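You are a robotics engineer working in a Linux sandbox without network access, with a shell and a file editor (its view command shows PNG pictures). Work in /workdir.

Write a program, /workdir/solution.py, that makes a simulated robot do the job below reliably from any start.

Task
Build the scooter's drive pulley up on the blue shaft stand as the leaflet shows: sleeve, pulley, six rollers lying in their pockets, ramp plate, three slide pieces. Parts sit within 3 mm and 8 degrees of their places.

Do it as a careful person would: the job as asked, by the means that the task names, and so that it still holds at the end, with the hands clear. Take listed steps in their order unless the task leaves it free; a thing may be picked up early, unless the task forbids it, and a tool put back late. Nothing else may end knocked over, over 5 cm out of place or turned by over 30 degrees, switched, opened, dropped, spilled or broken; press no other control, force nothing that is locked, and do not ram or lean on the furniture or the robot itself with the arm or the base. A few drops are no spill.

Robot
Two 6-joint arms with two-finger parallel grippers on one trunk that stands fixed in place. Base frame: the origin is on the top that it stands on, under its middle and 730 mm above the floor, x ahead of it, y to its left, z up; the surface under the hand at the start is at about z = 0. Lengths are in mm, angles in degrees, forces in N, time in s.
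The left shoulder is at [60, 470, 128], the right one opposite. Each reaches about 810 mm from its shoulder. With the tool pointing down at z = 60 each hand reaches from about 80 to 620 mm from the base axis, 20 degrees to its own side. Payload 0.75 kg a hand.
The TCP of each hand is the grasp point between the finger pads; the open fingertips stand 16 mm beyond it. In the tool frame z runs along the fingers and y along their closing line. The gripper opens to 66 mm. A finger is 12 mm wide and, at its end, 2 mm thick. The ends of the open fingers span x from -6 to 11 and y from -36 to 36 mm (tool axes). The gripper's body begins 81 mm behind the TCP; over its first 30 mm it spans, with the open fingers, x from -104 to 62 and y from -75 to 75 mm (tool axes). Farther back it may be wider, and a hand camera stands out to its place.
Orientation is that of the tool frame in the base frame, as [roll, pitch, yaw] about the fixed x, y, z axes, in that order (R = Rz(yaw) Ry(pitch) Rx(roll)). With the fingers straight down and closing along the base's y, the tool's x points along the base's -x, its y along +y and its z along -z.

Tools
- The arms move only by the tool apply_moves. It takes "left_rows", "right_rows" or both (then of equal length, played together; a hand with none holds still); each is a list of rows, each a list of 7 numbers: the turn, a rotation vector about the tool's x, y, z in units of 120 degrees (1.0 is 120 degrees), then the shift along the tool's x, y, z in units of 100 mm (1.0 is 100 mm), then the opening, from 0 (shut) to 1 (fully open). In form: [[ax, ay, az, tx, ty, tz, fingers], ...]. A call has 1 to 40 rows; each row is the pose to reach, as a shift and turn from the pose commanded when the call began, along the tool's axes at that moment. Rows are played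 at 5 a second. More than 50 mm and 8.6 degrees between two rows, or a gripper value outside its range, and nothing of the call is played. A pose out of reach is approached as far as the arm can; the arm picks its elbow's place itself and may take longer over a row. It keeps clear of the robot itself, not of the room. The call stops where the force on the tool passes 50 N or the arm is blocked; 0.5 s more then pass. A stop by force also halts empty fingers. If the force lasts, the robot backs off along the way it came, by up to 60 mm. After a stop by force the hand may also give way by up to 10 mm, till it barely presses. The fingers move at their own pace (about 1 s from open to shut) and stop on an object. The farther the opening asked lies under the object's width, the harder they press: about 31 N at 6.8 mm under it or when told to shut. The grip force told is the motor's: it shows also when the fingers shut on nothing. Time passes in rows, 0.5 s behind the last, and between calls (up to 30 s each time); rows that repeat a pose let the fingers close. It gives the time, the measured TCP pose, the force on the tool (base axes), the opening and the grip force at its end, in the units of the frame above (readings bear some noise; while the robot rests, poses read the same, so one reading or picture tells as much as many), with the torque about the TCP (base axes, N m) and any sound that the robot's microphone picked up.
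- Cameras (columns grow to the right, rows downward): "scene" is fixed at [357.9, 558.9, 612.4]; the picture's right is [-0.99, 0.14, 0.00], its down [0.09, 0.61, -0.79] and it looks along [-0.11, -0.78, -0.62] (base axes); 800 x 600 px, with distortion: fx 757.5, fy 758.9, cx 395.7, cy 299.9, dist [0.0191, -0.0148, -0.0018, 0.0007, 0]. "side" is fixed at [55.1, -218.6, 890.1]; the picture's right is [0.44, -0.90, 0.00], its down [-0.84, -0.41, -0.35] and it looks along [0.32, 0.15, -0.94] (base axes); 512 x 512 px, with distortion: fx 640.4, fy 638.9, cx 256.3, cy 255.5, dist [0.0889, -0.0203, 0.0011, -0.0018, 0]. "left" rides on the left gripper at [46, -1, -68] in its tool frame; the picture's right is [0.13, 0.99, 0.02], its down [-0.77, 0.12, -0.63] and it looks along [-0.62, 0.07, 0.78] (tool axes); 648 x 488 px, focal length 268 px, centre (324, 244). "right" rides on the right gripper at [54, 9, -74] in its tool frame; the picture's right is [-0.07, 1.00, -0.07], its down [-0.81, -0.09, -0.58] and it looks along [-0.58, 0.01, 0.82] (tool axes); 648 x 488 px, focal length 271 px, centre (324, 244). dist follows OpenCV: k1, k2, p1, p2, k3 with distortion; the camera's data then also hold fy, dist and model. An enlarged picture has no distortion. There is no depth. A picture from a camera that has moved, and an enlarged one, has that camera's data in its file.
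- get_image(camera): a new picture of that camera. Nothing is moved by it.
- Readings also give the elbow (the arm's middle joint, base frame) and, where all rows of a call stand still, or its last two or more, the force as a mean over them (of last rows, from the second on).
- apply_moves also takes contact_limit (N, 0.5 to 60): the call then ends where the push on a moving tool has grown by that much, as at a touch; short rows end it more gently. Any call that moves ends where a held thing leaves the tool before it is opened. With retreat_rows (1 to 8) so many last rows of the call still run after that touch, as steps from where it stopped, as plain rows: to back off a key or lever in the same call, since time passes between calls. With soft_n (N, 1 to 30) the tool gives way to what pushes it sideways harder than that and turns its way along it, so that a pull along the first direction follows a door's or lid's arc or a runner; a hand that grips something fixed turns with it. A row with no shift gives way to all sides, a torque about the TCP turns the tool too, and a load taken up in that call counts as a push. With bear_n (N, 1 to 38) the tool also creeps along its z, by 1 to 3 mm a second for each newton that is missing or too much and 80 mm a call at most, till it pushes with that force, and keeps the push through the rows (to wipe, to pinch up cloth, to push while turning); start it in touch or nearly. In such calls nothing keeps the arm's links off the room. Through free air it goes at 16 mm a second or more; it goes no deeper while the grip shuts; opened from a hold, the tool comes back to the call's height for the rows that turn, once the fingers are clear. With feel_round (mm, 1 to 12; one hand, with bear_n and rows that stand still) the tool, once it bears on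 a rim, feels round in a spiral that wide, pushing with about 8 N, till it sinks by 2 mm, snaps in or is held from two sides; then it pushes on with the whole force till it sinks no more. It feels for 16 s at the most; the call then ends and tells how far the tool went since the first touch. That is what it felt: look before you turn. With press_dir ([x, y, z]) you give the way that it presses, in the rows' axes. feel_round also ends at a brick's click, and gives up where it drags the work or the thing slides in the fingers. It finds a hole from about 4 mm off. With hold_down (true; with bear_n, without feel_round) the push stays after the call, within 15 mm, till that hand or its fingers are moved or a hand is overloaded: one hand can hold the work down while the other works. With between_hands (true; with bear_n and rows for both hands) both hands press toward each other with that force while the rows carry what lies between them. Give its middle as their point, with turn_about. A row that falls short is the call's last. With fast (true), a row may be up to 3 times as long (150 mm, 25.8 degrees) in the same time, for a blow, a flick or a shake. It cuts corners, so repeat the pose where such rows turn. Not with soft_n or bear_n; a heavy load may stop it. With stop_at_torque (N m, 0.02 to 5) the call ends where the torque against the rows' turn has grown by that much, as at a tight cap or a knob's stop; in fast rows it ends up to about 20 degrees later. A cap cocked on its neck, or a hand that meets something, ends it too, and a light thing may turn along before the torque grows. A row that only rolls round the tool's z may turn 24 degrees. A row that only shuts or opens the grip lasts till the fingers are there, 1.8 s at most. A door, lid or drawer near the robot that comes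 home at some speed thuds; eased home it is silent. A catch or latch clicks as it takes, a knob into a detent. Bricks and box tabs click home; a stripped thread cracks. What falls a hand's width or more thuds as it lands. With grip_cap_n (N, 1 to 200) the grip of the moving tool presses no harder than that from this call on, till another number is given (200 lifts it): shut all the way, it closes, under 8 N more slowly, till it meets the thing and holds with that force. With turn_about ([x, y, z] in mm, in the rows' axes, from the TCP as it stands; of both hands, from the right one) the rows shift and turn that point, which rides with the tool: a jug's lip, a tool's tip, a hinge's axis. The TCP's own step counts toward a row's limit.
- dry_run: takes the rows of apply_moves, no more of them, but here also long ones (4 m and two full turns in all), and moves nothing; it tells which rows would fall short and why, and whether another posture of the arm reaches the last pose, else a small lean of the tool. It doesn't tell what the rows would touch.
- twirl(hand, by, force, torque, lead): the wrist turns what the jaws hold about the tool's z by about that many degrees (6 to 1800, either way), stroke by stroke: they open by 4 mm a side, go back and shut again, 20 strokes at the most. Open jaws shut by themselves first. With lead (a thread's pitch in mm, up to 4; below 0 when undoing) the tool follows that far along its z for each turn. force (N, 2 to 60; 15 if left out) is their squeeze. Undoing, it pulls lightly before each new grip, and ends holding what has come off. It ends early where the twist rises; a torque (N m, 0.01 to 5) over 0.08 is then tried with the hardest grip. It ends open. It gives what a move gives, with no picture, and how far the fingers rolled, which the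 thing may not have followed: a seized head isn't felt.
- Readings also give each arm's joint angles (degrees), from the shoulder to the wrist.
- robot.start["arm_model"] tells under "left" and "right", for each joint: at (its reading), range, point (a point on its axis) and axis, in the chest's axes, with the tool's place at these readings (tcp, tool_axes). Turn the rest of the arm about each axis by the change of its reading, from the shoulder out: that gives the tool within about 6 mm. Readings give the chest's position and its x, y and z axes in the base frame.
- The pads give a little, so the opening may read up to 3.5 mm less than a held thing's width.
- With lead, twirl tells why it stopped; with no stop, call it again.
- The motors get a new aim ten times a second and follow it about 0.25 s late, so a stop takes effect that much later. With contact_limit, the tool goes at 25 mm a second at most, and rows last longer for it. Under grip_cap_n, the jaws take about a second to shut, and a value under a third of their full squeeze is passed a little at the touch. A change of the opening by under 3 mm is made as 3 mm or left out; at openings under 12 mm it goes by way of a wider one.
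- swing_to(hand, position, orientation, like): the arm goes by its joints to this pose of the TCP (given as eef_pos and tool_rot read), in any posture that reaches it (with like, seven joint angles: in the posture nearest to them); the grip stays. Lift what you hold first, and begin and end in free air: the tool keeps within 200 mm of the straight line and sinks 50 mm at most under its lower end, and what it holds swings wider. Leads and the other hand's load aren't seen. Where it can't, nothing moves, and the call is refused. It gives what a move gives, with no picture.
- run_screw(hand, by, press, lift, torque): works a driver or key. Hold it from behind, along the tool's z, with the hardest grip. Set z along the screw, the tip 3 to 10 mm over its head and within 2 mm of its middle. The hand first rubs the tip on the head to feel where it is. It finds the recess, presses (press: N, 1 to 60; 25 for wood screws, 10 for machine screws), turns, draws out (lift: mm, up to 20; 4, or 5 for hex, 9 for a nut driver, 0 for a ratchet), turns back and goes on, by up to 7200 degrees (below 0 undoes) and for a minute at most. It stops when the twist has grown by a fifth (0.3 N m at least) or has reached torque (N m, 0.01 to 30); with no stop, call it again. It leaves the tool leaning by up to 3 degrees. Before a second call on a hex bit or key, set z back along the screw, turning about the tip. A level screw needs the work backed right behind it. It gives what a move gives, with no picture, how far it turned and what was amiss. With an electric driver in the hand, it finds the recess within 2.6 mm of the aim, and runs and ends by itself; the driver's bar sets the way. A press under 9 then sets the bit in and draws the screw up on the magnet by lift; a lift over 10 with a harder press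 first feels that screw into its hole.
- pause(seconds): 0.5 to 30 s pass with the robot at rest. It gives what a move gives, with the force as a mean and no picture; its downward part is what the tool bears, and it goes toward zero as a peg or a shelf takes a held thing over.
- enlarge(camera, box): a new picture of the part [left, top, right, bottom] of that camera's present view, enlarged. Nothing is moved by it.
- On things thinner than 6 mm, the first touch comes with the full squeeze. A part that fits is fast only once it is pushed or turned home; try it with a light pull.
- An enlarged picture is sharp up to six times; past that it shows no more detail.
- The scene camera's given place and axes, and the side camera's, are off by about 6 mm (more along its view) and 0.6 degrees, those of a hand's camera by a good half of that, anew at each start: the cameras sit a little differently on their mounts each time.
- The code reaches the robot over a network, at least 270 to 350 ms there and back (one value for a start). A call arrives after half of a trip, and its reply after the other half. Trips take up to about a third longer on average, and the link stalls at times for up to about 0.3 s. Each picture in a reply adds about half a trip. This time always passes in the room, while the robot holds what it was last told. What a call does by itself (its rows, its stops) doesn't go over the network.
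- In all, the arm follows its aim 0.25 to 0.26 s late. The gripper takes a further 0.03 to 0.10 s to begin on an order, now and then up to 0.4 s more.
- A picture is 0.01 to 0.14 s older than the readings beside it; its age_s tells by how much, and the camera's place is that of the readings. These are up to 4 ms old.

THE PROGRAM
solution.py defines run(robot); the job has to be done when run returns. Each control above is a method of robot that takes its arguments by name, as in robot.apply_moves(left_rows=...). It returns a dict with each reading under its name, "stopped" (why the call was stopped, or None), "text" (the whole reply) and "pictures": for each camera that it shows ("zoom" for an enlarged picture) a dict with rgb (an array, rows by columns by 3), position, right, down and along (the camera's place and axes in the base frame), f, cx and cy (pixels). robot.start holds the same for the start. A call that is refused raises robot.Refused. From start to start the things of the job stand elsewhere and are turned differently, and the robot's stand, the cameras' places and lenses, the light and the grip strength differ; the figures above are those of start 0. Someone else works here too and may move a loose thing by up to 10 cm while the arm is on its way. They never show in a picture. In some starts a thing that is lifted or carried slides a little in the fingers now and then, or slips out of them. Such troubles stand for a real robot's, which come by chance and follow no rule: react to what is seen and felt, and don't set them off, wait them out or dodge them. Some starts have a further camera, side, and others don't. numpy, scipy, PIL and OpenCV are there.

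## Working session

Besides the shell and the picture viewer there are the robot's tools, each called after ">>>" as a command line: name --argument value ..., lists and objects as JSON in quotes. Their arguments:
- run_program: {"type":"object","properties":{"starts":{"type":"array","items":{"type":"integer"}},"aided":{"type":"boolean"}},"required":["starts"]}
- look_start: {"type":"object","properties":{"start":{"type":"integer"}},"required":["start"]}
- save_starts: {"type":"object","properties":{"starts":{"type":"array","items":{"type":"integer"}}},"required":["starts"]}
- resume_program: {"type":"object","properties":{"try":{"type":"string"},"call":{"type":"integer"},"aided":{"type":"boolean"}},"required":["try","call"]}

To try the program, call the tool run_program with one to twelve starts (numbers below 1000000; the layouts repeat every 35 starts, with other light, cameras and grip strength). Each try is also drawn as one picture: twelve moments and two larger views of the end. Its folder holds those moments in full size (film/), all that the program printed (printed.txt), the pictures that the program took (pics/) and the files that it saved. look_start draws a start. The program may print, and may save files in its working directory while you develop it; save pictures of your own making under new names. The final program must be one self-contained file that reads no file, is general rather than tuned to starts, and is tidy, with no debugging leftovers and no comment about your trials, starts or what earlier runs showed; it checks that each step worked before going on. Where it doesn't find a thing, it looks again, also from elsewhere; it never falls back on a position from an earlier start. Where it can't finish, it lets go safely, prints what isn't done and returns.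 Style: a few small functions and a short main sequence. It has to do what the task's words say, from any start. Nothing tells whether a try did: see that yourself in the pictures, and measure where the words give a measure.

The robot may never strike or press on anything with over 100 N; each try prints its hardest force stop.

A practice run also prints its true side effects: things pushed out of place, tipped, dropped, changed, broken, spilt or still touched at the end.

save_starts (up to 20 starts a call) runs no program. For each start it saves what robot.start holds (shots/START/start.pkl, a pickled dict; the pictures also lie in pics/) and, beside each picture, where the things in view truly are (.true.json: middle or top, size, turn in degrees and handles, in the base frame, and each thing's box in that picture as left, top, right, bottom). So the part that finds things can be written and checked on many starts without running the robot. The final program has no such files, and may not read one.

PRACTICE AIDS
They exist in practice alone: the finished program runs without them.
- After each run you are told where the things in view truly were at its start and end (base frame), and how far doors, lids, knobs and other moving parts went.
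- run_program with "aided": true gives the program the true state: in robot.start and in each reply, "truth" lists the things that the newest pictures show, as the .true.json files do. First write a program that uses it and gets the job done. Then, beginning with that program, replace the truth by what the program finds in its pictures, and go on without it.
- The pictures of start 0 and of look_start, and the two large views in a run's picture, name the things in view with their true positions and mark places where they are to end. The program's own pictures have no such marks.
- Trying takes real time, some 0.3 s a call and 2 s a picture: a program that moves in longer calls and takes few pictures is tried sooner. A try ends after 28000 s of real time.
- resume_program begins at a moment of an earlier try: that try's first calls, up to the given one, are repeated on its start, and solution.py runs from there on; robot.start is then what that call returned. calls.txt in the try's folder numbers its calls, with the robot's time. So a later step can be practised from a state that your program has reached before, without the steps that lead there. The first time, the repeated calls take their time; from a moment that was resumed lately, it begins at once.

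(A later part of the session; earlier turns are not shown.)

View /workdir/v/show.png

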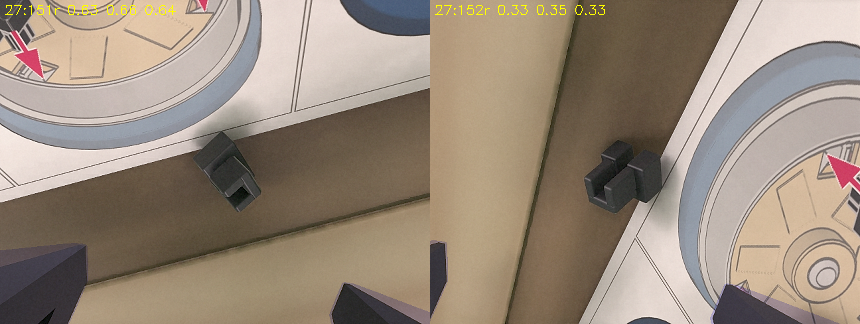

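```bash
cd /workdir && wc -l src/*.py && cat mk.sh && cat src/a_base.py src/b_shapes.py
```

```text
   89 src/a_base.py
  279 src/b_shapes.py
  159 src/c_vision.py
   68 src/d_find.py
  147 src/e_arm.py
  106 src/f_bench.py
  129 src/g_calib.py
   95 src/h_plan.py
  219 src/i_handle.py
  176 src/j_job.py
 1467 total
cd /workdir; cat src/[a-y]_*.py $1 > solution.py; python3 -c "import ast;ast.parse(open('solution.py').read())"; wc -l solution.py; date
"""Builds the scooter's drive pulley on the blue shaft stand.

The parts are found by fitting edge models to the hand cameras' pictures. The same fits
calibrate the soft arms, tell how a part sits in the fingers, and check each step.
Lengths are in mm, angles in degrees; poses are 4x4 matrices in the base frame.
"""
import collections
import contextlib
import copy
import functools
import itertools

import cv2
import numpy as np
from scipy.optimize import least_squares
from scipy.spatial.distance import cdist
from scipy.spatial.transform import Rotation

X, Y, Z = np.eye(3)
TIP = np.array([2.3, 0, 16.8])    # the middle between the fingertips, in the tool frame
OPEN = 66                         # the fingers' full opening
BOARD = 8                         # how far the board's top is over the table
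IN_PLACE = np.zeros((1, 3))       # a search without shifts
STAND_OFF = 48                    # from how far back a hand looks at what it is about to take


class Trouble(Exception):
    """A step did not work out."""


class Jam(Trouble):
    """A part does not go into its seat."""


# ---------------------------------------------------------------- poses

def pose(at=(0, 0, 0), turn=(0, 0, 0)):
    """The pose at a point, turned by a rotation vector or a rotation matrix."""
    T = np.eye(4)
    T[:3, :3] = turn if np.ndim(turn) == 2 else cv2.Rodrigues(np.radians(np.array(turn, float)))[0]
    T[:3, 3] = at
    return T


def inverse(T):
    return pose(-T[:3, :3].T @ T[:3, 3], T[:3, :3].T)


def apply(T, points):
    return np.asarray(points) @ T[:3, :3].T + T[:3, 3]


def nudged(T, shift=(0, 0, 0), turn=(0, 0, 0)):
    """T shifted, and turned about its own origin, in the outer axes."""
    return pose(T[:3, 3] + shift, pose(turn=turn)[:3, :3] @ T[:3, :3])


def gap(A, B):
    """The shift and turn (six numbers) that nudge A onto B."""
    return np.r_[B[:3, 3] - A[:3, 3], Rotation.from_matrix(B[:3, :3] @ A[:3, :3].T).as_rotvec(degrees=True)]


def length(v):
    return np.linalg.norm(v, axis=-1)


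def unit(v):
    return v / (length(v)[..., None] + 1e-12)


def heading(v):
    return np.degrees(np.arctan2(v[1], v[0]))


def angle(a, b):
    return np.degrees(np.arccos(np.clip(unit(a) @ unit(b), -1, 1)))


def swing(a, b):
    """The shortest turn from direction a to direction b."""
    return unit(np.cross(a, b) + 1e-9 * X) * angle(a, b)


def grid(*axes):
    return np.array(list(itertools.product(*axes)), float)


def span(reach, step):
    return np.arange(-reach, reach + step / 2, step)


# ---------------------------------------------------------------- shapes of the parts

def ring(r, z, count=48, start=0, end=360):
    """A circle or arc about the z axis, as short edge pieces."""
    a = np.radians(np.linspace(start, end, count + 1))
    p = np.c_[r * np.cos(a), r * np.sin(a), np.full(count + 1, z)]
    return np.stack([p[:-1], p[1:]], 1)


def line(*corners, count=4):
    """Straight edges from corner to corner, as short edge pieces."""
    p = np.array([np.linspace(a, b, count + 2) for a, b in zip(corners, corners[1:])])
    p = (p[:, 1:] + p[:, :-1]) / 2
    return np.stack([p[:, :-1], p[:, 1:]], 2).reshape(-1, 2, 3)


def mirrored(*edges):
    return np.vstack([*edges, np.vstack(edges) * [1, -1, 1]])


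def around(count, first, *edges):
    return np.vstack([apply(pose(turn=Z * (first + 360 * k / count)), np.vstack(edges)) for k in range(count)])


def sector(p, count=1, first=0):
    """Radius, distance from the nearest of some evenly spread spokes, and height of points."""
    r, pitch = np.hypot(p[..., 0], p[..., 1]), 2 * np.pi / count
    a = (np.arctan2(p[..., 1], p[..., 0]) - np.radians(first) + pitch / 2) % pitch - pitch / 2
    return r, abs(r * np.sin(a)), p[..., 2]


class Shape:
    """Edges and solid of a part in its own frame, at nominal size."""
    scale = 1.0        # all parts share one size factor, which the calibration measures
    small = False      # its size in a picture says little about its distance
    top = ring(0, 0, 0)  # the edges by which it helps to locate the assembly
    cylinders = ()     # radius, bottom and top of round walls, whose outlines depend on the view
    period = 0         # the part looks the same after this turn about z; 0 if round
    two_ended = False  # it also looks the same upside down
    rests = (Z,)       # what points up when it lies on the bench, the usual way first
    colour = None      # points inside it, a tint that it has at least, and the share of the points that show that
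    grips = ()         # closing axis, width, middle, and how far past it the fingertips may go; the best first

    def tint(red, green, blue):
        """A mix of the colours that is higher on the part than on wood."""
        return -np.log(np.maximum(red - 0.7 * blue, 0) + 8)

    @classmethod
    def turned(cls, T, turn):
        """A pose turned about the part's centre, in the part's axes."""
        centre = Z * cls.height * cls.scale / 2
        return T @ pose(centre, turn) @ pose(-centre)

    @classmethod
    def alike(cls, T):
        """The poses in which the part looks as it does at T."""
        ends = [T, cls.turned(T, X * 180)][:1 + cls.two_ended]
        return [end @ pose(turn=Z * yaw) for end in ends for yaw in range(0, 360, cls.period or 15)]

    @classmethod
    def lying(cls, spot, rests=None, step=15):
        """The part in all the ways in which it can rest over a spot."""
        parts = []
        for up in rests or cls.rests:
            turn = (cls.period or 1) if abs(up[2]) == 1 else 180 if cls.two_ended else 360
            for yaw in np.arange(0, turn, step):
                T = pose(turn=Z * yaw) @ pose(turn=swing(up, Z)) @ pose(-Z * cls.height * cls.scale / 2)
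                parts.append(Part(cls, nudged(T, spot - Z * Part(cls, T).outline()[:, 2].min())))
        return parts


class Stand(Shape):
    radius, height = 62, 64
    edges = np.vstack([ring(62, 0.5), ring(61, 9.7, 72), ring(7, 61.5, 24), ring(4.5, 64, 24)])
    cylinders = [(7, 30, 61)]

    def solid(p):
        r, _, z = sector(p)
        return (z > 0) & ((r < 61.8) & (z < 9) | (r < 6.9) & (z < np.minimum(64, 68.4 - r)))

    def tint(red, green, blue):
        return np.log((blue + 8) / (np.maximum(red, green) + 8))


class Sleeve(Shape):
    radius, height, small, two_ended, rests = 12, 36, True, True, (Z, X)
    edges = np.vstack([ring(r, 18 + end * z, 28) for r, z in ((12, 17), (11, 18), (8.3, 18), (7.3, 17))
                       for end in (1, -1)])
    rim = np.vstack([ring(12, 34.85, 24), ring(7.5, 35.2, 24)])
    cylinders = [(12, 1, 35)]
    grips = [(Y, 24, 26 * Z, [6]), (Z, 36, 18 * Z, [6])]

    def solid(p):
        r, _, z = sector(p)
        return (abs(z - 18) < np.minimum(17.9, 19.1 - abs(r - 9.65))) & (r > 7.35) & (r < 11.9)


class SleevedStand(Stand):
    edges = np.vstack([Stand.edges, Sleeve.edges + 10 * Z])
    cylinders = [(7, 46, 61), (12, 11, 45)]

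    def solid(p):
        return Stand.solid(p) | Sleeve.solid(p - 10 * Z)


class Pulley(Shape):
    radius, height, period = 57.5, 44, 120
    rim = np.vstack([ring(52.8, 42.4, 72), ring(50.25, 42.15, 72)])
    edges = np.vstack([rim, ring(57.25, 12.15), ring(12.2, 34.8, 24), ring(17.7, 34.5, 24),
                       around(3, 0, mirrored(line([42, 1.8, 26], [42, 1.8, 44], [50, 1.8, 44], count=6))),
                       around(6, 30, mirrored(line([20, 9.8, 22.7], [46, 9.8, 22.7])))])
    cylinders = [(53, 12.3, 42.7)]
    grips = [(Y, 37.2, 28 * Z, [8])]

    def solid(p):
        (r, off_pocket, z), off_rib = sector(p, 6, 30), sector(p, 3)[1]
        top = np.select([r < 12.35, r < 18.6, r > 57.5, r > 53, r > 50, (off_rib < 1.8) & (r > 42), off_pocket > 9],
                        [-1, 34.2, -1, 12, 42, 43.7, 21.7], np.interp(r, [33.5, 50], [13, 24.3]))
        return (z < top) & (z > np.interp(r, [18, 57.5], [0, 10]))


class Roller(Shape):
    radius, height, small, two_ended, rests = 9.75, 15, True, True, (X, Z)
    edges = np.vstack([ring(r, 7.5 + end * z, count) for r, z, count in ((9.3, 7.05, 36), (6.35, 7.7, 16), (3.2, 7.7, 12))
                       for end in (1, -1)])
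    cylinders = [(9.8, 0.5, 14.5)]
    colour = np.vstack([ring(8, z, 12)[:, 0] for z in (1, 7, 13)]), 0.4, 0.55
    grips = [(Z, 15, 7.5 * Z, [3.5]), (Y, 19.5, 7.5 * Z, [5, 1.5])]

    def solid(p):
        r, _, z = sector(p)
        return (r < 9.3) & (abs(z - 7.5) < 7.05)

    def tint(red, green, blue):
        return np.log((red + 8) / (green + 8))


class Plate(Shape):
    radius, height, period = 48.5, 13, 120
    edges = np.vstack([around(3, 0, ring(48.5, z, 20, 9, 111), line([47.9, 7.5, z], [36.6, 7.5, z], [36.6, -7.5, z],
                                                                 [47.9, -7.5, z], count=6)) for z in (0, 3)]
                      + [ring(7.35, 13, 20), ring(14, 13, 20), ring(15, 3, 20)])
    rim = np.vstack([ring(48.5, 2), ring(7.35, 13, 16), ring(14.5, 12.5, 16)])
    top = np.vstack([ring(48.5, 3, 36), ring(14, 13, 16)])
    cylinders = [(15, 3, 12)]
    grips = [(axis, 30, 8.5 * Z, [4, 2.5]) for axis in ring(1, 0, 4, 0, 60)[:, 0]]

    def solid(p):
        r, off_notch, z = sector(p, 3)
        return (z > 0) & (r > 7.35) & (r < 48.5) & (z < np.where(r < 15, 12.3, 3)) & ((r < 36.6) | (off_notch > 7.5))


def slotted_block(back, front, half, slot, bottom, top):
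    """The edges of a slide piece's head or leg."""
    outline = [(back, 0), (back, half), (front, half), (front, slot), (0, slot), (0, 0)]
    ends = [[(*a, z), (*b, z)] for a, b in zip(outline, outline[1:]) for z in (bottom, top)]
    ends += [[(*corner, bottom), (*corner, top)] for corner in outline[1:-1]]
    return mirrored(*[line(a, b, count=int(length(b - a) / 1.3)) for a, b in np.array(ends)])


class Slide(Shape):
    radius, height, small, period = 12.5, 23, True, 360
    rests = (Z, -Z, -X, unit(8 * X + Z), unit(8 * Y + Z), unit(Z - 8 * Y))
    edges = np.vstack([slotted_block(-7.3, 7.3, 9.75, 2.75, 13.15, 22.8),
                       slotted_block(-3.9, 7.15, 6.45, 2.9, 0.45, 13.15)])
    top = mirrored(line([-7.3, 9.9, 22.8], [7.3, 9.9, 22.8], count=8))
    colour = mirrored(grid([-5, 0, 5], [4.7, 8], [15, 21]), grid([-2, 5], [4.7], [2, 5, 8, 11])), -3.75, 0.85
    grips = [(Y, 20, 18.5 * Z - 1.5 * X, [4, 2.5, 0]), (X, 15, 18 * Z, [4.5, 1]), (Z, 23, 11.5 * Z + X, [3])]

    def solid(p):
        x, y, z = p[..., 0], abs(p[..., 1]), p[..., 2]
        block = np.where(z > 13.2, (abs(x) < 7.25) & (y < 9.7), (x > -3.85) & (x < 7.1) & (y < 6.4))
        return block & ((x < -0.05) | (y > 2.95)) & (z > 0.5) & (z < 22.75)

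    def contour(edges, eye):
        """Its rounded edges as they show against the background, and a few of the inner ones, which barely show."""
        rays = edges.mean(1)[:, None] + unit(eye - edges.mean(1))[:, None] * span(24, 1.5)[:, None]
        aside = unit(np.cross(edges[:, 1] - edges[:, 0], eye - edges[:, 0]))[:, None]
        out = Slide.solid(rays - aside).any(1).astype(int) - Slide.solid(rays + aside).any(1)
        edges = edges + out[:, None, None] * aside * (0.65 - 0.42 * abs(aside).sum(2, keepdims=True))
        return edges[(out != 0) | (np.arange(len(edges)) % 4 == 0)]


class Leaflet(Shape):
    """The leaning front of the leaflet's tent, from the middle of its lower edge."""
    scale, radius, height = 1.0, 2, 265
    edges = mirrored(line([0, 0, 0], [0, 210, 0], [135, 210, 265], count=25))

    def solid(p):
        return np.zeros(p.shape[:-1], bool)

    def distance(p):
        return np.max([p @ [-0.891, 0, 0.454], abs(p[..., 1]) - 210, p[..., 2] - 265], 0)


@functools.cache
def finger(width, margin=0):
    """Points on one finger in the tool frame, with a margin on all sides but the pad's."""
    return np.array([[x, width / 2 + y, TIP[2] - rise + margin * (rise == 0)]
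                     for rise in (0, 3, 6, 10, 15, 20, 26, 33, 42, 55, 75)
                     for x in np.linspace(-2.6 - 0.36 * rise - margin, 7.2 + 0.33 * rise + margin, 4)
                     for y in (0.1 * rise, 2.3 + 0.44 * rise + margin)])


class Fingers(Leaflet):
    """The outline of the fully open fingers, in the tool frame."""
    edges = mirrored(line([13.7, 49, -15.2], [7.2, 35.1, 16.8], count=24),
                     line([7.2, 32.85, 16.8], [-2.6, 32.85, 16.8], [-14.15, 36.1, -15.2], count=16))


def hidden(points, eye, parts, reach=75):
    """Which points are hidden from an eye by parts within some reach of them."""
    rays = points[:, None] + unit(eye - points)[:, None] * np.r_[0.7:6:0.5, 6:reach:1.2][:, None]
    return np.any([part.contains(rays).any(1) for part in parts], 0)


def thinned(edges, eye):
    """The edge pieces less those that crowd on one spot as seen from an eye."""
    spots = unit(edges.mean(1) - eye) * length(eye)
    return edges[~np.tril(cdist(spots, spots) < 0.6, -1).any(1)]


def laden(shape, riders):
    """A shape with parts that ride on it, posed in its frame. They hide some of its edges and add their top ones."""
    class Laden(shape):
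        edges = np.vstack([shape.edges] + [apply(p.T, p.shape.top * Shape.scale) / Shape.scale for p in riders])

        def solid(p):
            return np.any([shape.solid(p)] + [rider.contains(p * Shape.scale) for rider in riders], 0)

    return Laden


class Part:
    """A shape at a pose."""

    def __init__(self, shape, T):
        self.shape, self.T = shape, T

    @property
    def centre(self):
        return apply(self.T, Z * self.shape.height * self.shape.scale / 2)

    def outline(self):
        return apply(self.T, np.vstack([np.zeros(3), self.shape.edges.mean(1)]) * self.shape.scale)

    def surroundings(self, margin):
        return (self.outline()[:, None] + margin * np.vstack([np.eye(3), -np.eye(3)])).reshape(-1, 3)

    def misfit(self, T):
        """How far, in mm and degrees, the part is from lying at a pose."""
        tilt = angle(self.T[:3, 2], T[:3, 2])
        if self.shape.period:
            tilt = min(length(gap(self.T, same)[3:]) for same in self.shape.alike(T))
        return length(self.centre - Part(self.shape, T).centre), min(tilt, 180 - tilt) if self.shape.two_ended else tilt

    def brought_to(self, T):
        """A fitted pose, less the spin that a round part's fit leaves open."""
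        return T if self.shape.period else nudged(self.T, gap(self.T, T)[:3], swing(self.T[:3, 2], T[:3, 2]))

    def contains(self, points):
        return self.shape.solid(apply(inverse(self.T), points) / self.shape.scale)

    def edges_seen_from(self, eye, others=()):
        """The edge pieces, in the part's frame, that neither the part itself nor others hide."""
        own = apply(inverse(self.T), eye) / self.shape.scale
        edges = [self.shape.edges]
        for r, bottom, top in self.shape.cylinders:
            spread = np.degrees(np.arccos(r / max(r, length(own[:2]))))
            for turn in (heading(own) - spread, heading(own) + spread):
                edges.append(around(1, turn, line([r, 0, bottom], [r, 0, top], count=10)))
        edges = np.vstack(edges) * self.shape.scale
        middles = apply(self.T, edges.mean(1))
        edges = edges[~hidden(middles, eye, [self], min(75, 3 * self.shape.radius)) & ~hidden(middles, eye, others)]
        if self.shape is Slide:
            edges = Slide.contour(edges / Shape.scale, own) * Shape.scale
        return thinned(edges, own * Shape.scale) if self.shape.small else edges
```

```bash
cd /workdir && cat src/c_vision.py src/d_find.py
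```

```text
# ---------------------------------------------------------------- fitting shapes to pictures

class View:
    """A picture, the pose of its camera, and a mask of what the hand hides in it."""

    def __init__(self, rgb, f, middle, T, free=None):
        self.rgb, self.f, self.middle, self.T, self.eye = rgb, f, middle, T, T[:3, 3]
        self.tone = cv2.GaussianBlur(16 * np.sqrt(self.rgb.astype(np.float32) + 4), (0, 0), 0.9)
        self.free = np.ones(self.rgb.shape[:2], np.float32) if free is None else free
        dx, dy = (cv2.Sobel(self.tone, -1, k, 1 - k) / 8 for k in (1, 0))
        power = (dx * dx + dy * dy).sum(2)
        self.grain = max(0.8, float(np.sqrt(np.percentile(power, 35))))
        self.slant = np.dstack([(dx * dx - dy * dy).sum(2), 2 * (dx * dy).sum(2)])
        self.slant /= (power + (4 * self.grain) ** 2)[..., None]
        self.soft_slant = cv2.GaussianBlur(self.slant, (0, 0), 0.7) * self.free[..., None]

    def reduced(self, point, detail):
        """A smaller copy, with so many pixels to the mm at a point."""
        k = min(1, detail * length(point - self.eye) / self.f)
        rgb, free = (cv2.resize(image, None, fx=k, fy=k, interpolation=cv2.INTER_AREA) for image in (self.rgb, self.free))
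        return View(rgb, self.f * k, (self.middle + 0.5) * k - 0.5, self.T, free)

    def pixels(self, points):
        p = apply(inverse(self.T), points)
        return self.middle + self.f * p[..., :2] / np.maximum(p[..., 2:], 1)

    def point(self, pixel, z):
        """Where the ray through a pixel comes to a height."""
        ray = self.T[:3, :3] @ np.r_[(pixel - self.middle) / self.f, 1]
        return self.eye + ray * (z - self.eye[2]) / min(ray[2], -1e-3)

    def hide(self, points):
        hull = cv2.convexHull(self.pixels(np.reshape(points, (-1, 3))).round().astype(np.int32))
        cv2.fillConvexPoly(self.free, hull, 0)
        cv2.polylines(self.free, [hull], True, 0, 5)
        self.soft_slant *= self.free[..., None]

    def hide_all(self, parts):
        for part in parts:
            self.hide(part.outline())

    def shows(self, pixels):
        return sample(self.free, pixels) > 0.99

    def trace(self, edges):
        """The middles of edge pieces in the picture, and their normals."""
        ends = self.pixels(edges)
        return ends.mean(-2), unit(ends[..., 1, :] - ends[..., 0, :])[..., ::-1] * [-1, 1]

    def edge_offsets(self, spots, normals, reach):
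        """How far along its normal each spot is from a likely edge; nan where there is none."""
        steps = np.arange(-reach - 2, reach + 3)
        across = spots[:, None] + normals[:, None] * steps[:, None]
        tone = np.mean([sample(self.tone, across + k * normals[:, None, ::-1] * [1, -1]) for k in (-1.5, 0, 1.5)], 0)
        slope = length(tone[:, 2:] - tone[:, :-2]) / 2
        before, peak, after = slope[:, :-2], slope[:, 1:-1], slope[:, 2:]
        found = (peak > before) & (peak >= after) & (peak > 1.8 * self.grain)
        found &= self.shows(across[:, 2:-2])
        offsets = steps[2:-2] + found * (before - after) / np.minimum(before - 2 * peak + after, -1e-6) / 2
        best = (found * np.sqrt(peak) * np.exp(-1.4 * (offsets / reach) ** 2)).argmax(1)
        return np.where(found, offsets, np.nan)[np.arange(len(spots)), best]


def sample(image, pixels):
    """The image's values at an array of pixels; 0 outside it."""
    count = pixels.size // 2
    padded = np.resize(np.float32(pixels), (count // 256 + 1, 256, 2))
    values = cv2.remap(image, padded, None, cv2.INTER_LINEAR).reshape(-1, *image.shape[2:])
    return values[:count].reshape(pixels.shape[:-1] + image.shape[2:])


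def doubled(normals):
    """Directions at twice their angle, so that opposite ones agree."""
    return np.stack([normals[..., 0] ** 2 - normals[..., 1] ** 2, 2 * normals[..., 0] * normals[..., 1]], -1)


def certainty(shift, turn, axes=np.eye(3)):
    """The information matrix of a pose with these spreads along and about some axes."""
    both = np.kron(np.eye(2), axes)
    return both @ np.diag(np.r_[np.ones(3) * shift, np.ones(3) * turn] ** -2.0) @ both.T


def agreement(view, edges, shifts):
    """For each shift of some edges, how well the picture's edges run along them."""
    scores = []
    for some in np.array_split(shifts, len(shifts) // 1000 + 1):
        spots, normals = view.trace(edges + some[:, None, None])
        scores.append((sample(view.soft_slant, spots) * doubled(normals)).sum((1, 2)) / max(len(edges), 30))
    return np.concatenate(scores)


def refine(stages, guess, prior, others):
    """The guess with its edges drawn onto those of a view, in ever finer stages; it has a score up to 1."""
    fit = Part(guess.shape, guess.T)
    for view in stages:
        edges = fit.edges_seen_from(view.eye, others)
        for reach in (4, 4, 3, 3, 2, 2):
            spots, normals = view.trace(apply(fit.T, edges))
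            offsets = np.nan_to_num(view.edge_offsets(spots, normals, reach), nan=1e3)
            weights = view.shows(spots) * 150 / (len(edges) + 50) / reach ** 2 / (1 + (2 * offsets / reach) ** 2) ** 2
            moved = [view.pixels(apply(nudged(fit.T, e[:3], e[3:]), edges)).mean(1) for e in np.eye(6) * 0.01]
            slopes = ((np.array(moved) - spots) * normals).sum(2) / 0.01
            fit.information = slopes * weights @ slopes.T + prior
            change = np.linalg.solve(fit.information, slopes * weights @ offsets + prior @ gap(fit.T, guess.T))
            fit.T = nudged(fit.T, change[:3], change[3:])
    scores = []
    for view in stages[-2:]:
        spots, normals = view.trace(apply(fit.T, edges))
        along = (sample(view.slant, spots) * doubled(normals)).sum(1)[view.shows(spots)]
        scores.append(along.sum() / max(len(along), 30))
    fit.score = np.mean(scores) * (colour_match(view, fit, others)[0] if fit.shape.colour else 1)
    return fit


def colour_match(view, part, others, shifts=IN_PLACE):
    """For each shift, up to 1 as more of a part has its colour and is clear of the others."""
    inside, least, share = part.shape.colour
    points = apply(part.T, inside * Shape.scale)
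    pixels = view.pixels(points + shifts[:, None])
    buried = np.any([other.contains(points + shifts[:, None]) for other in others], 0)
    right = (part.shape.tint(*cv2.split(sample(view.rgb, pixels).astype(float))) > least) & ~buried
    counted = view.shows(pixels) & (buried | ~hidden(points, view.eye, others))
    return np.minimum(1, (right & counted).sum(1) / (share * counted.sum(1) + 0.1)) ** 2


def fused(fits):
    """One part out of its fits in several views, whose cameras are each a little off."""
    weights = [np.linalg.inv(10 * np.linalg.inv(fit.information) + 0.15 * np.eye(6)) for fit in fits]
    change = np.linalg.solve(sum(weights), sum(w @ gap(fits[-1].T, fit.T) for w, fit in zip(weights, fits)))
    part = Part(fits[0].shape, nudged(fits[-1].T, change[:3], change[3:]))
    strain = sum(gap(part.T, fit.T) @ w @ gap(part.T, fit.T) for w, fit in zip(weights, fits))
    part.score, part.fits = np.mean([fit.score for fit in fits]) - strain / 1000, fits
    return part


def likely_shifts(view, guess, shifts, others):
    """How well a part matches a view at each of many shifts."""
    scores = agreement(view, apply(guess.T, guess.edges_seen_from(view.eye, others)), shifts)
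    if guess.shape.colour:
        scores *= colour_match(view, guess, others, shifts)
    return scores


def locate(views, guesses, shifts, prior, others=(), keep=3):
    """The best fit that grows out of any of the guesses, each tried at many shifts."""
    details = (1.4, 2.6, 4.5) if guesses[0].shape.radius < 20 else (1, 2, 4)
    stages = [[view.reduced(guesses[0].centre, detail) for detail in details] for view in views]
    ranked = []
    for guess in guesses:
        scores = np.array([likely_shifts(view, guess, shifts, others) for view, *_ in stages])
        for _ in range(min(3, len(shifts))):
            best = shifts[scores.argmax(1)]
            ranked.append((scores.max(1).sum(), [Part(guess.shape, nudged(guess.T, shift)) for shift in best]))
            scores[cdist(best[:, :2], shifts[:, :2]) < 2.2] = -1
    ranked.sort(key=lambda entry: -entry[0])
    fits = [fused([refine(*pair, prior, others) for pair in zip(stages, starts)]) for _, starts in ranked[:keep]]
    return max(fits, key=lambda fit: fit.score)


# ---------------------------------------------------------------- finding things in pictures

def peaks(cells, values, least, apart, count):
    """The cells with the highest values, some way apart."""
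    found, values = [], values.copy()
    while len(found) < count and len(values) and values.max() > least:
        found.append(cells[values.argmax()])
        values[length(cells - found[-1]) < apart] = least
    return found


def standing_out(view, shape, cells):
    """How much more of a shape's tint there is at each cell than on most of a ring round it."""
    tint = shape.tint(*cv2.split(cv2.GaussianBlur(view.rgb.astype(np.float32), (0, 0), 1)))
    inner, outer = (view.pixels(cells[:, None] + ring(r, 0, 12)[:, 0]) for r in (0.45 * shape.radius, shape.radius + 9))
    around_it = np.where(view.shows(outer), sample(tint, outer), 9)
    return (sample(tint, inner).mean(1) - np.percentile(around_it, 65, axis=1)) * view.shows(inner).all(1)


def find_leaflet(views, beyond):
    """The leaflet, as the white panel whose lower edge and sides stand out most beyond a point."""
    inside, outside = (mirrored(line([0, 0, 0], [0, half, 0], [68, half, 132], count=15)).mean(1) + lift
                       for half, lift in ((203, [2, 0, 4]), (217, [-4, 0, 0])))
    whites = [np.log(cv2.GaussianBlur(view.rgb.min(2).astype(np.float32), (0, 0), 1.5) + 10) for view in views]

    def contrast(T):
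        steps = []
        for view, white in zip(views, whites):
            a, b = view.pixels(apply(T, [inside, outside]))
            steps.append(np.clip(sample(white, a) - sample(white, b), -0.3, 1) * view.shows(a) * view.shows(b))
        return np.sum(steps)

    T = pose(beyond + 170 * X)
    for xs, ys, yaws in ((span(110, 4), [0], span(14, 2)), ([0], span(120, 6), [0]), (span(6, 1), [0], span(3, 0.5))):
        T = max((T @ pose([x, y, 0], Z * yaw) for x, y, yaw in grid(xs, ys, yaws)), key=contrast)
    return Part(Leaflet, T) if contrast(T) > 10 else None


def candidates(view, shape, cells):
    """Spots on the bench where a view seems to show a shape."""
    spots = []
    if hasattr(shape, 'rim'):
        spots += peaks(cells, agreement(view, shape.rim[::2] * Shape.scale, cells), 0.22, shape.radius, 2)
    if shape.small:
        spots += peaks(cells, standing_out(view, shape, cells + 11 * Z), 0.22, 15, 8)
    return spots


def find_parts(views, shape, cells):
    """What may be parts of a shape, resting on some cells or a board's thickness lower; the likeliest first."""
    fits, aside = [], span(shape.height / 2 if shape.small else 6, 1.5)
    for view in views:
        seen = cells[view.shows(view.pixels(cells)) & (unit(view.eye - cells)[:, 2] > 0.72)]
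        for spot in candidates(view, shape, seen) if len(seen) else []:
            guesses = shape.lying(spot, step=20 if shape.small else 5)
            fits.append(locate([view], guesses, grid(aside, aside, [0, -BOARD]), certainty([4, 4, 1], 2)))
            fits[-1].rank = fits[-1].score + 0.5 * (unit(view.eye - spot)[2] - 0.9)
    if shape in (Roller, Slide):
        for fit in fits:
            contrasts = sorted(standing_out(view, shape, fit.centre + grid(span(4, 2), span(4, 2), [0])).max() for view in views)
            fit.rank += min(0.6, np.mean(contrasts[-2:])) - 0.4
    parts = []
    for fit in sorted(fits, key=lambda fit: -fit.rank):
        if fit.rank > 0.42 and all(length((fit.centre - part.centre)[:2]) > 15 for part in parts):
            parts.append(fit)
    return parts
```

```bash
cd /workdir && cat src/e_arm.py src/f_bench.py
```

```text
# ---------------------------------------------------------------- arms

UPPER_ARM, FOREARM, WRIST, CRANK = 305.94, 300.0, 199.8, 11.31
JOINT_RANGE = np.array([[-170, -50, 30, -120, 12, -171], [170, 67, 165, 120, 123, 171]])
FRICTION = np.array([0.26, 0.66, 0.4, 0.18, 0.05, 0.25])  # how far each moving joint trails its aim
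RUN_UP = np.array([0.5, 0.5, 0.8, 0.9, 0.9, 1.0])         # a joint's travel before it runs smoothly
HAND_BODY = np.vstack([grid([-25, 35], [-75, -40, 0, 40, 75], [-81, -111]),
                       grid([-108, -60], [-25, 25], [-95, -145]), grid([40, 66], [-22, 22], [-62, -88]),
                       grid([-35, 35], [-35, 35], [-200])])


def eased(*stops, pace=1.0):
    """A smooth path of joint angles through some stops, in steps that fit in a row."""
    stops = np.array(stops)
    steps = abs(np.diff(stops, axis=0))
    rows = np.r_[0, np.maximum(steps @ [11, 11, 8, 3.5, 3.5, 0] / 36, steps.sum(1) / 6.5).cumsum()] / pace
    done = (1 - np.cos(np.linspace(0, np.pi, int(1.3 * rows[-1]) + 3)[1:])) / 2
    return np.array([np.interp(done * rows[-1], rows, joint) for joint in stops.T]).T


class Arm:
    """One arm with its gripper and camera. Joint angles and poses are the true, calibrated ones."""

    def __init__(self, robot, side):
        self.robot, self.side = robot, side
        self.shoulder = np.array([60, 470 if side == 'left' else -470, 128])
        self.offsets = np.zeros(6)                        # true joint angles less those read
        self.sag = np.array([0, 0.25, 0.2, 0, 0.1, 0])    # read joint angles less their aims
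        self.held = None                                  # the part in the fingers, in the tool frame
        self.taken_at = None                              # the hand's pose when it gripped that part
        self.read(robot.start)
        self.aim, self.opening = self.motors, OPEN
        self.first_picture = camera = robot.start['pictures'][side]
        axes = Rotation.from_matrix(np.transpose([camera[k] for k in ('right', 'down', 'along')])).as_matrix()
        self.mount = inverse(self.T) @ pose(camera['position'], axes)
        self.f, self.size = camera['f'], np.array(camera['rgb'].shape[1::-1])

    @property
    def q(self):
        return self.motors + self.offsets

    @property
    def T(self):
        return self.forward(self.q)

    def forward(self, q):
        elbow = pose(self.shoulder, Z * q[0]) @ pose(turn=Y * (q[1] + CRANK)) @ pose(Z * UPPER_ARM, Y * (q[2] - CRANK))
        return elbow @ pose(Z * FOREARM, Z * q[3]) @ pose(turn=Y * q[4]) @ pose(Z * WRIST, Z * q[5])

    def joints(self, T):
        wrist = T[:3, 3] - WRIST * T[:3, 2] - self.shoulder
        bend = np.arccos(np.clip((wrist @ wrist - UPPER_ARM ** 2 - FOREARM ** 2) / (2 * UPPER_ARM * FOREARM), -1, 1))
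        stoop = angle(wrist, Z) - heading([UPPER_ARM + FOREARM * np.cos(bend), FOREARM * np.sin(bend)])
        q = [heading(wrist), stoop - CRANK, np.degrees(bend) + CRANK]
        R = (inverse(pose(turn=Z * q[0]) @ pose(turn=Y * (q[1] + q[2]))) @ T)[:3, :3]
        return np.array(q + [heading(R[:, 2]), angle(R[:, 2], Z), heading([-R[2, 0], R[2, 1]])])

    def slack(self, T):
        """How many degrees the tightest joint has to spare at a pose; below 0 if out of reach."""
        motors = self.joints(T) - self.offsets
        return min((motors - JOINT_RANGE[0]).min(), (JOINT_RANGE[1] - motors).min())

    def read(self, reply):
        turn = Rotation.from_euler('xyz', reply[self.side + '_tool_rot'], degrees=True).as_matrix()
        self.motors = self.joints(pose(reply[self.side + '_eef_pos'], turn))
        self.width = reply[self.side + '_gripper_width']

    def send(self, aims):
        """Plays aims for the motors."""
        steps = []
        for a, b in zip([self.aim, *aims], aims):
            step = gap(self.forward(a), self.forward(b))
            steps += list(np.linspace(a, b, int(max(length(step[:3]) / 45, length(step[3:]) / 8.2)) + 2)[1:])
        for some in np.array_split(steps, (len(steps) + 39) // 40):
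            moves = [gap(np.eye(4), inverse(self.forward(self.aim)) @ self.forward(aim)) for aim in some]
            rows = [np.r_[move[3:] / 120, move[:3] / 100, self.opening / OPEN].tolist() for move in moves]
            reply = self.robot.apply_moves(**{self.side + '_rows': rows})
            self.read(reply)
            self.aim, cut_short = some[-1], reply['stopped'] or 'out of reach' in reply['text']
            if cut_short:
                self.aim_here(reply)
            if self.held and (self.width < 5 or 'left the tool' in reply['text']):
                self.held = None
                raise Trouble('it has slipped out of the fingers')
            if cut_short:
                raise Trouble('a move was cut short')

    def aim_here(self, reply):
        """Gives the robot a known aim again, since rows count from the last one."""
        self.aim = np.clip(self.motors - self.sag, *JOINT_RANGE)
        T = self.forward(self.aim)
        angles = Rotation.from_matrix(T[:3, :3]).as_euler('xyz', degrees=True)
        with contextlib.suppress(self.robot.Refused):
            self.read(self.robot.swing_to(hand=self.side, position=T[:3, 3].tolist(), orientation=angles.tolist(),
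                                          like=reply[self.side + '_joint angles']))

    def drive(self, path, learn=0.7):
        """Follows joint angles, aiming ahead by the friction, and puts a share of the miss down to sag."""
        at, way, aims = self.q, np.zeros(6), []
        aim = np.clip(self.aim, self.motors - self.sag - FRICTION, self.motors - self.sag + FRICTION)
        for q in path:
            moving = abs(q - at) > 0.03
            way, at = np.where(moving, np.sign(q - at), way), np.where(moving, q, at)
            aim = np.where(moving, q - self.offsets - self.sag + way * FRICTION, aim)
            aims.append(aim)
        self.send(aims + [aim])
        self.sag = self.sag + learn * abs(way) * np.clip(self.q - at, -1.5, 1.5)

    def straight(self, A, B):
        """Joint angles along the straight way between two poses."""
        step = gap(A, B)
        shares = np.linspace(0, 1, int(length(step) / 10) + 2)
        return [self.joints(nudged(A, share * step[:3], share * step[3:])) for share in shares]

    def slide_to(self, T, pace=0.6, learn=0):
        self.drive(eased(*self.straight(self.T, T), pace=pace), learn)

    def arrive(self, T, side, learn):
        """Comes to a pose from one side, with a run-up for each joint so that it ends repeatably."""
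        start = nudged(T, side)
        last = self.straight(start, T)
        back = last[0] - np.where(last[-1] < last[0] - 0.03, -RUN_UP, RUN_UP)
        self.drive([*eased(*self.straight(self.T, start), back, pace=0.7), *eased(back, *last, pace=0.4)], learn)

    def grip(self, opening):
        self.opening = min(opening, OPEN)
        self.send([self.aim] * 2)

    def view(self, picture):
        middle = np.array([picture['cx'], picture['cy']]) - 0.5
        view = View(picture['rgb'], picture['f'], middle, self.T @ self.mount)
        for side in (1, -1):
            view.hide(apply(self.T, finger(self.width) * [1, side, 1]))
        return view

    def look(self, points=None):
        """A new view from the hand's camera, enlarged to some points if they are given."""
        if points is None:
            return self.view(self.robot.get_image(camera=self.side)['pictures'][self.side])
        p = apply(inverse(self.T @ self.mount), points)
        pixels = np.clip(self.size / 2 + self.f * p[:, :2] / np.maximum(p[:, 2:], 1), 0, self.size)
        half = self.size / 2 * max(1 / 6, *(np.ptp(pixels, axis=0) / self.size))
        middle = np.clip((pixels.min(0) + pixels.max(0)) / 2, half, self.size - half)
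        box = np.r_[middle - half, middle + half].round().astype(int).tolist()
        return self.view(self.robot.enlarge(camera=self.side, box=box)['pictures']['zoom'])


# ---------------------------------------------------------------- the bench: free room and ways through it

class Room:
    """The free space over the bench, with each part taken for a round column."""

    def __init__(self, bench, but=None):
        self.level, self.leaflet = bench.level, bench.leaflet
        self.parts = [part for part in bench.loose + bench.assembly() if part is not but]
        self.middles = np.reshape([part.centre[:2] for part in self.parts], (-1, 2))
        self.radii = np.array([length((part.outline() - part.centre)[:, :2]).max() for part in self.parts])
        self.tops = np.array([part.outline()[:, 2].max() for part in self.parts])

    def from_leaflet(self, points):
        return Leaflet.distance(apply(inverse(self.leaflet.T), points)).min() if self.leaflet else np.inf

    def from_parts(self, points):
        return np.maximum(length(points[:, None, :2] - self.middles) - self.radii, points[:, 2:] - self.tops).min(0)

    def around(self, points):
        trunk = np.maximum(length(points[:, :2]) - 55, points[:, 2] - 330).min()
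        return min(points[:, 2].min() - self.level, trunk, self.from_leaflet(points), *self.from_parts(points))

    def for_hand(self, arm, T):
        load = [arm.held.outline()[::4]] if arm.held else []
        return self.around(apply(T, np.vstack([HAND_BODY, mirrored(finger(arm.opening)), *load])))

    def touches(self, points):
        return any(part.contains(points).any() for part, apart in zip(self.parts, self.from_parts(points)) if apart < 1)


class Bench:
    """Both arms, and what is known of the things before them."""

    def __init__(self, robot):
        self.arms = [Arm(robot, 'left'), Arm(robot, 'right')]
        self.working = None
        self.stand = self.leaflet = None
        self.loose = []      # parts that lie about
        self.spots = []      # flat, empty spots that both hands reach, the best first
        self.built = []      # parts on the stand, posed in the stand's frame
        self.failures = []   # places at which a part was not found or could not be taken

    @property
    def level(self):
        """The height of the board's top."""
        return self.stand.T[2, 3] if self.stand else 0

    def assembly(self):
        return [self.stand] + [Part(p.shape, self.stand.T @ p.T) for p in self.built] if self.stand else []

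    def on_stand(self, part):
        return bool(length((part.centre - self.stand.centre)[:2]) < Stand.radius)

    def failures_at(self, part):
        return sum(length((part.centre - place)[:2]) < 12 for place in self.failures)

    def landmark(self):
        """What best shows the assembly's place: the pulley with all that rides on it, once it is on."""
        parts = self.assembly()
        for pulley in (part for part in parts if part.shape is Pulley):
            riders = [Part(part.shape, inverse(pulley.T) @ part.T) for part in parts if part is not pulley]
            return Part(laden(Pulley, riders), pulley.T)
        return Part(SleevedStand if self.built else Stand, self.stand.T)

    def travel(self, arm, T):
        """Takes a hand through free air to a pose, with the other one out of its way."""
        if self.working is not arm:
            self.park(self.arms[arm is self.arms[0]])
            self.working = arm
        self.swing(arm, arm.joints(T))

    def park(self, arm):
        self.swing(arm, np.r_[-12 * np.sign(arm.shoulder[1]), -5, 85, 0, 95, arm.q[5]])

    def swing(self, arm, goal):
        """Goes to joint angles, raised at the shoulder on the way as far as is needed."""
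        ends, room = np.array([arm.q, goal]), Room(self)
        wanted = min(22, *[room.for_hand(arm, arm.forward(q)) - 2 for q in ends])
        paths = [eased(ends[0], *(ends - [0, lift, 0, 0, 0, 0]), goal) for lift in (0, 3, 6, 10, 15, 22, 30)]
        arm.drive(max(paths, key=lambda path: min(wanted, *[room.for_hand(arm, arm.forward(q)) for q in path])))

    def viewpoints(self, arm, point, distance, margin=15):
        """Poses of a hand from which its camera sees a point clear of the fingers."""
        eye, room = arm.mount[:3, 3], Room(self)
        seen = pose(-eye - distance * unit(TIP + 24 * X - eye))
        poses = [pose(point, Z * yaw) @ pose(turn=Y * (180 + lean)) @ seen
                 for yaw, lean in grid(range(0, 360, 20), span(40, 10))]
        return [T for T in poses if arm.slack(T) > 1 and room.for_hand(arm, T) > margin]

    def visit(self, point, distance, arms=None, earlier=()):
        """Brings a camera over a point, or aside from earlier views of it. Gives that arm."""
        def effort(arm, T):
            sight = apply(T, arm.mount[:3, 3]) - point
            aside = sum(3 * max(0, 32 - angle(sight, view.eye - point)) for view in earlier)
            return angle(sight, Z) + aside + abs(arm.joints(T) - arm.q).sum() / 8 + 15 * (arm is not self.working)

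        for arm in self.arms:
            arm.opening = arm.opening if arm.held else OPEN
        choices = [(arm, T) for arm in arms or self.arms for T in self.viewpoints(arm, point, distance)]
        if not choices:
            raise Trouble('no camera can get there')
        arm, T = min(choices, key=lambda choice: effort(*choice))
        self.travel(arm, T)
        return arm
```

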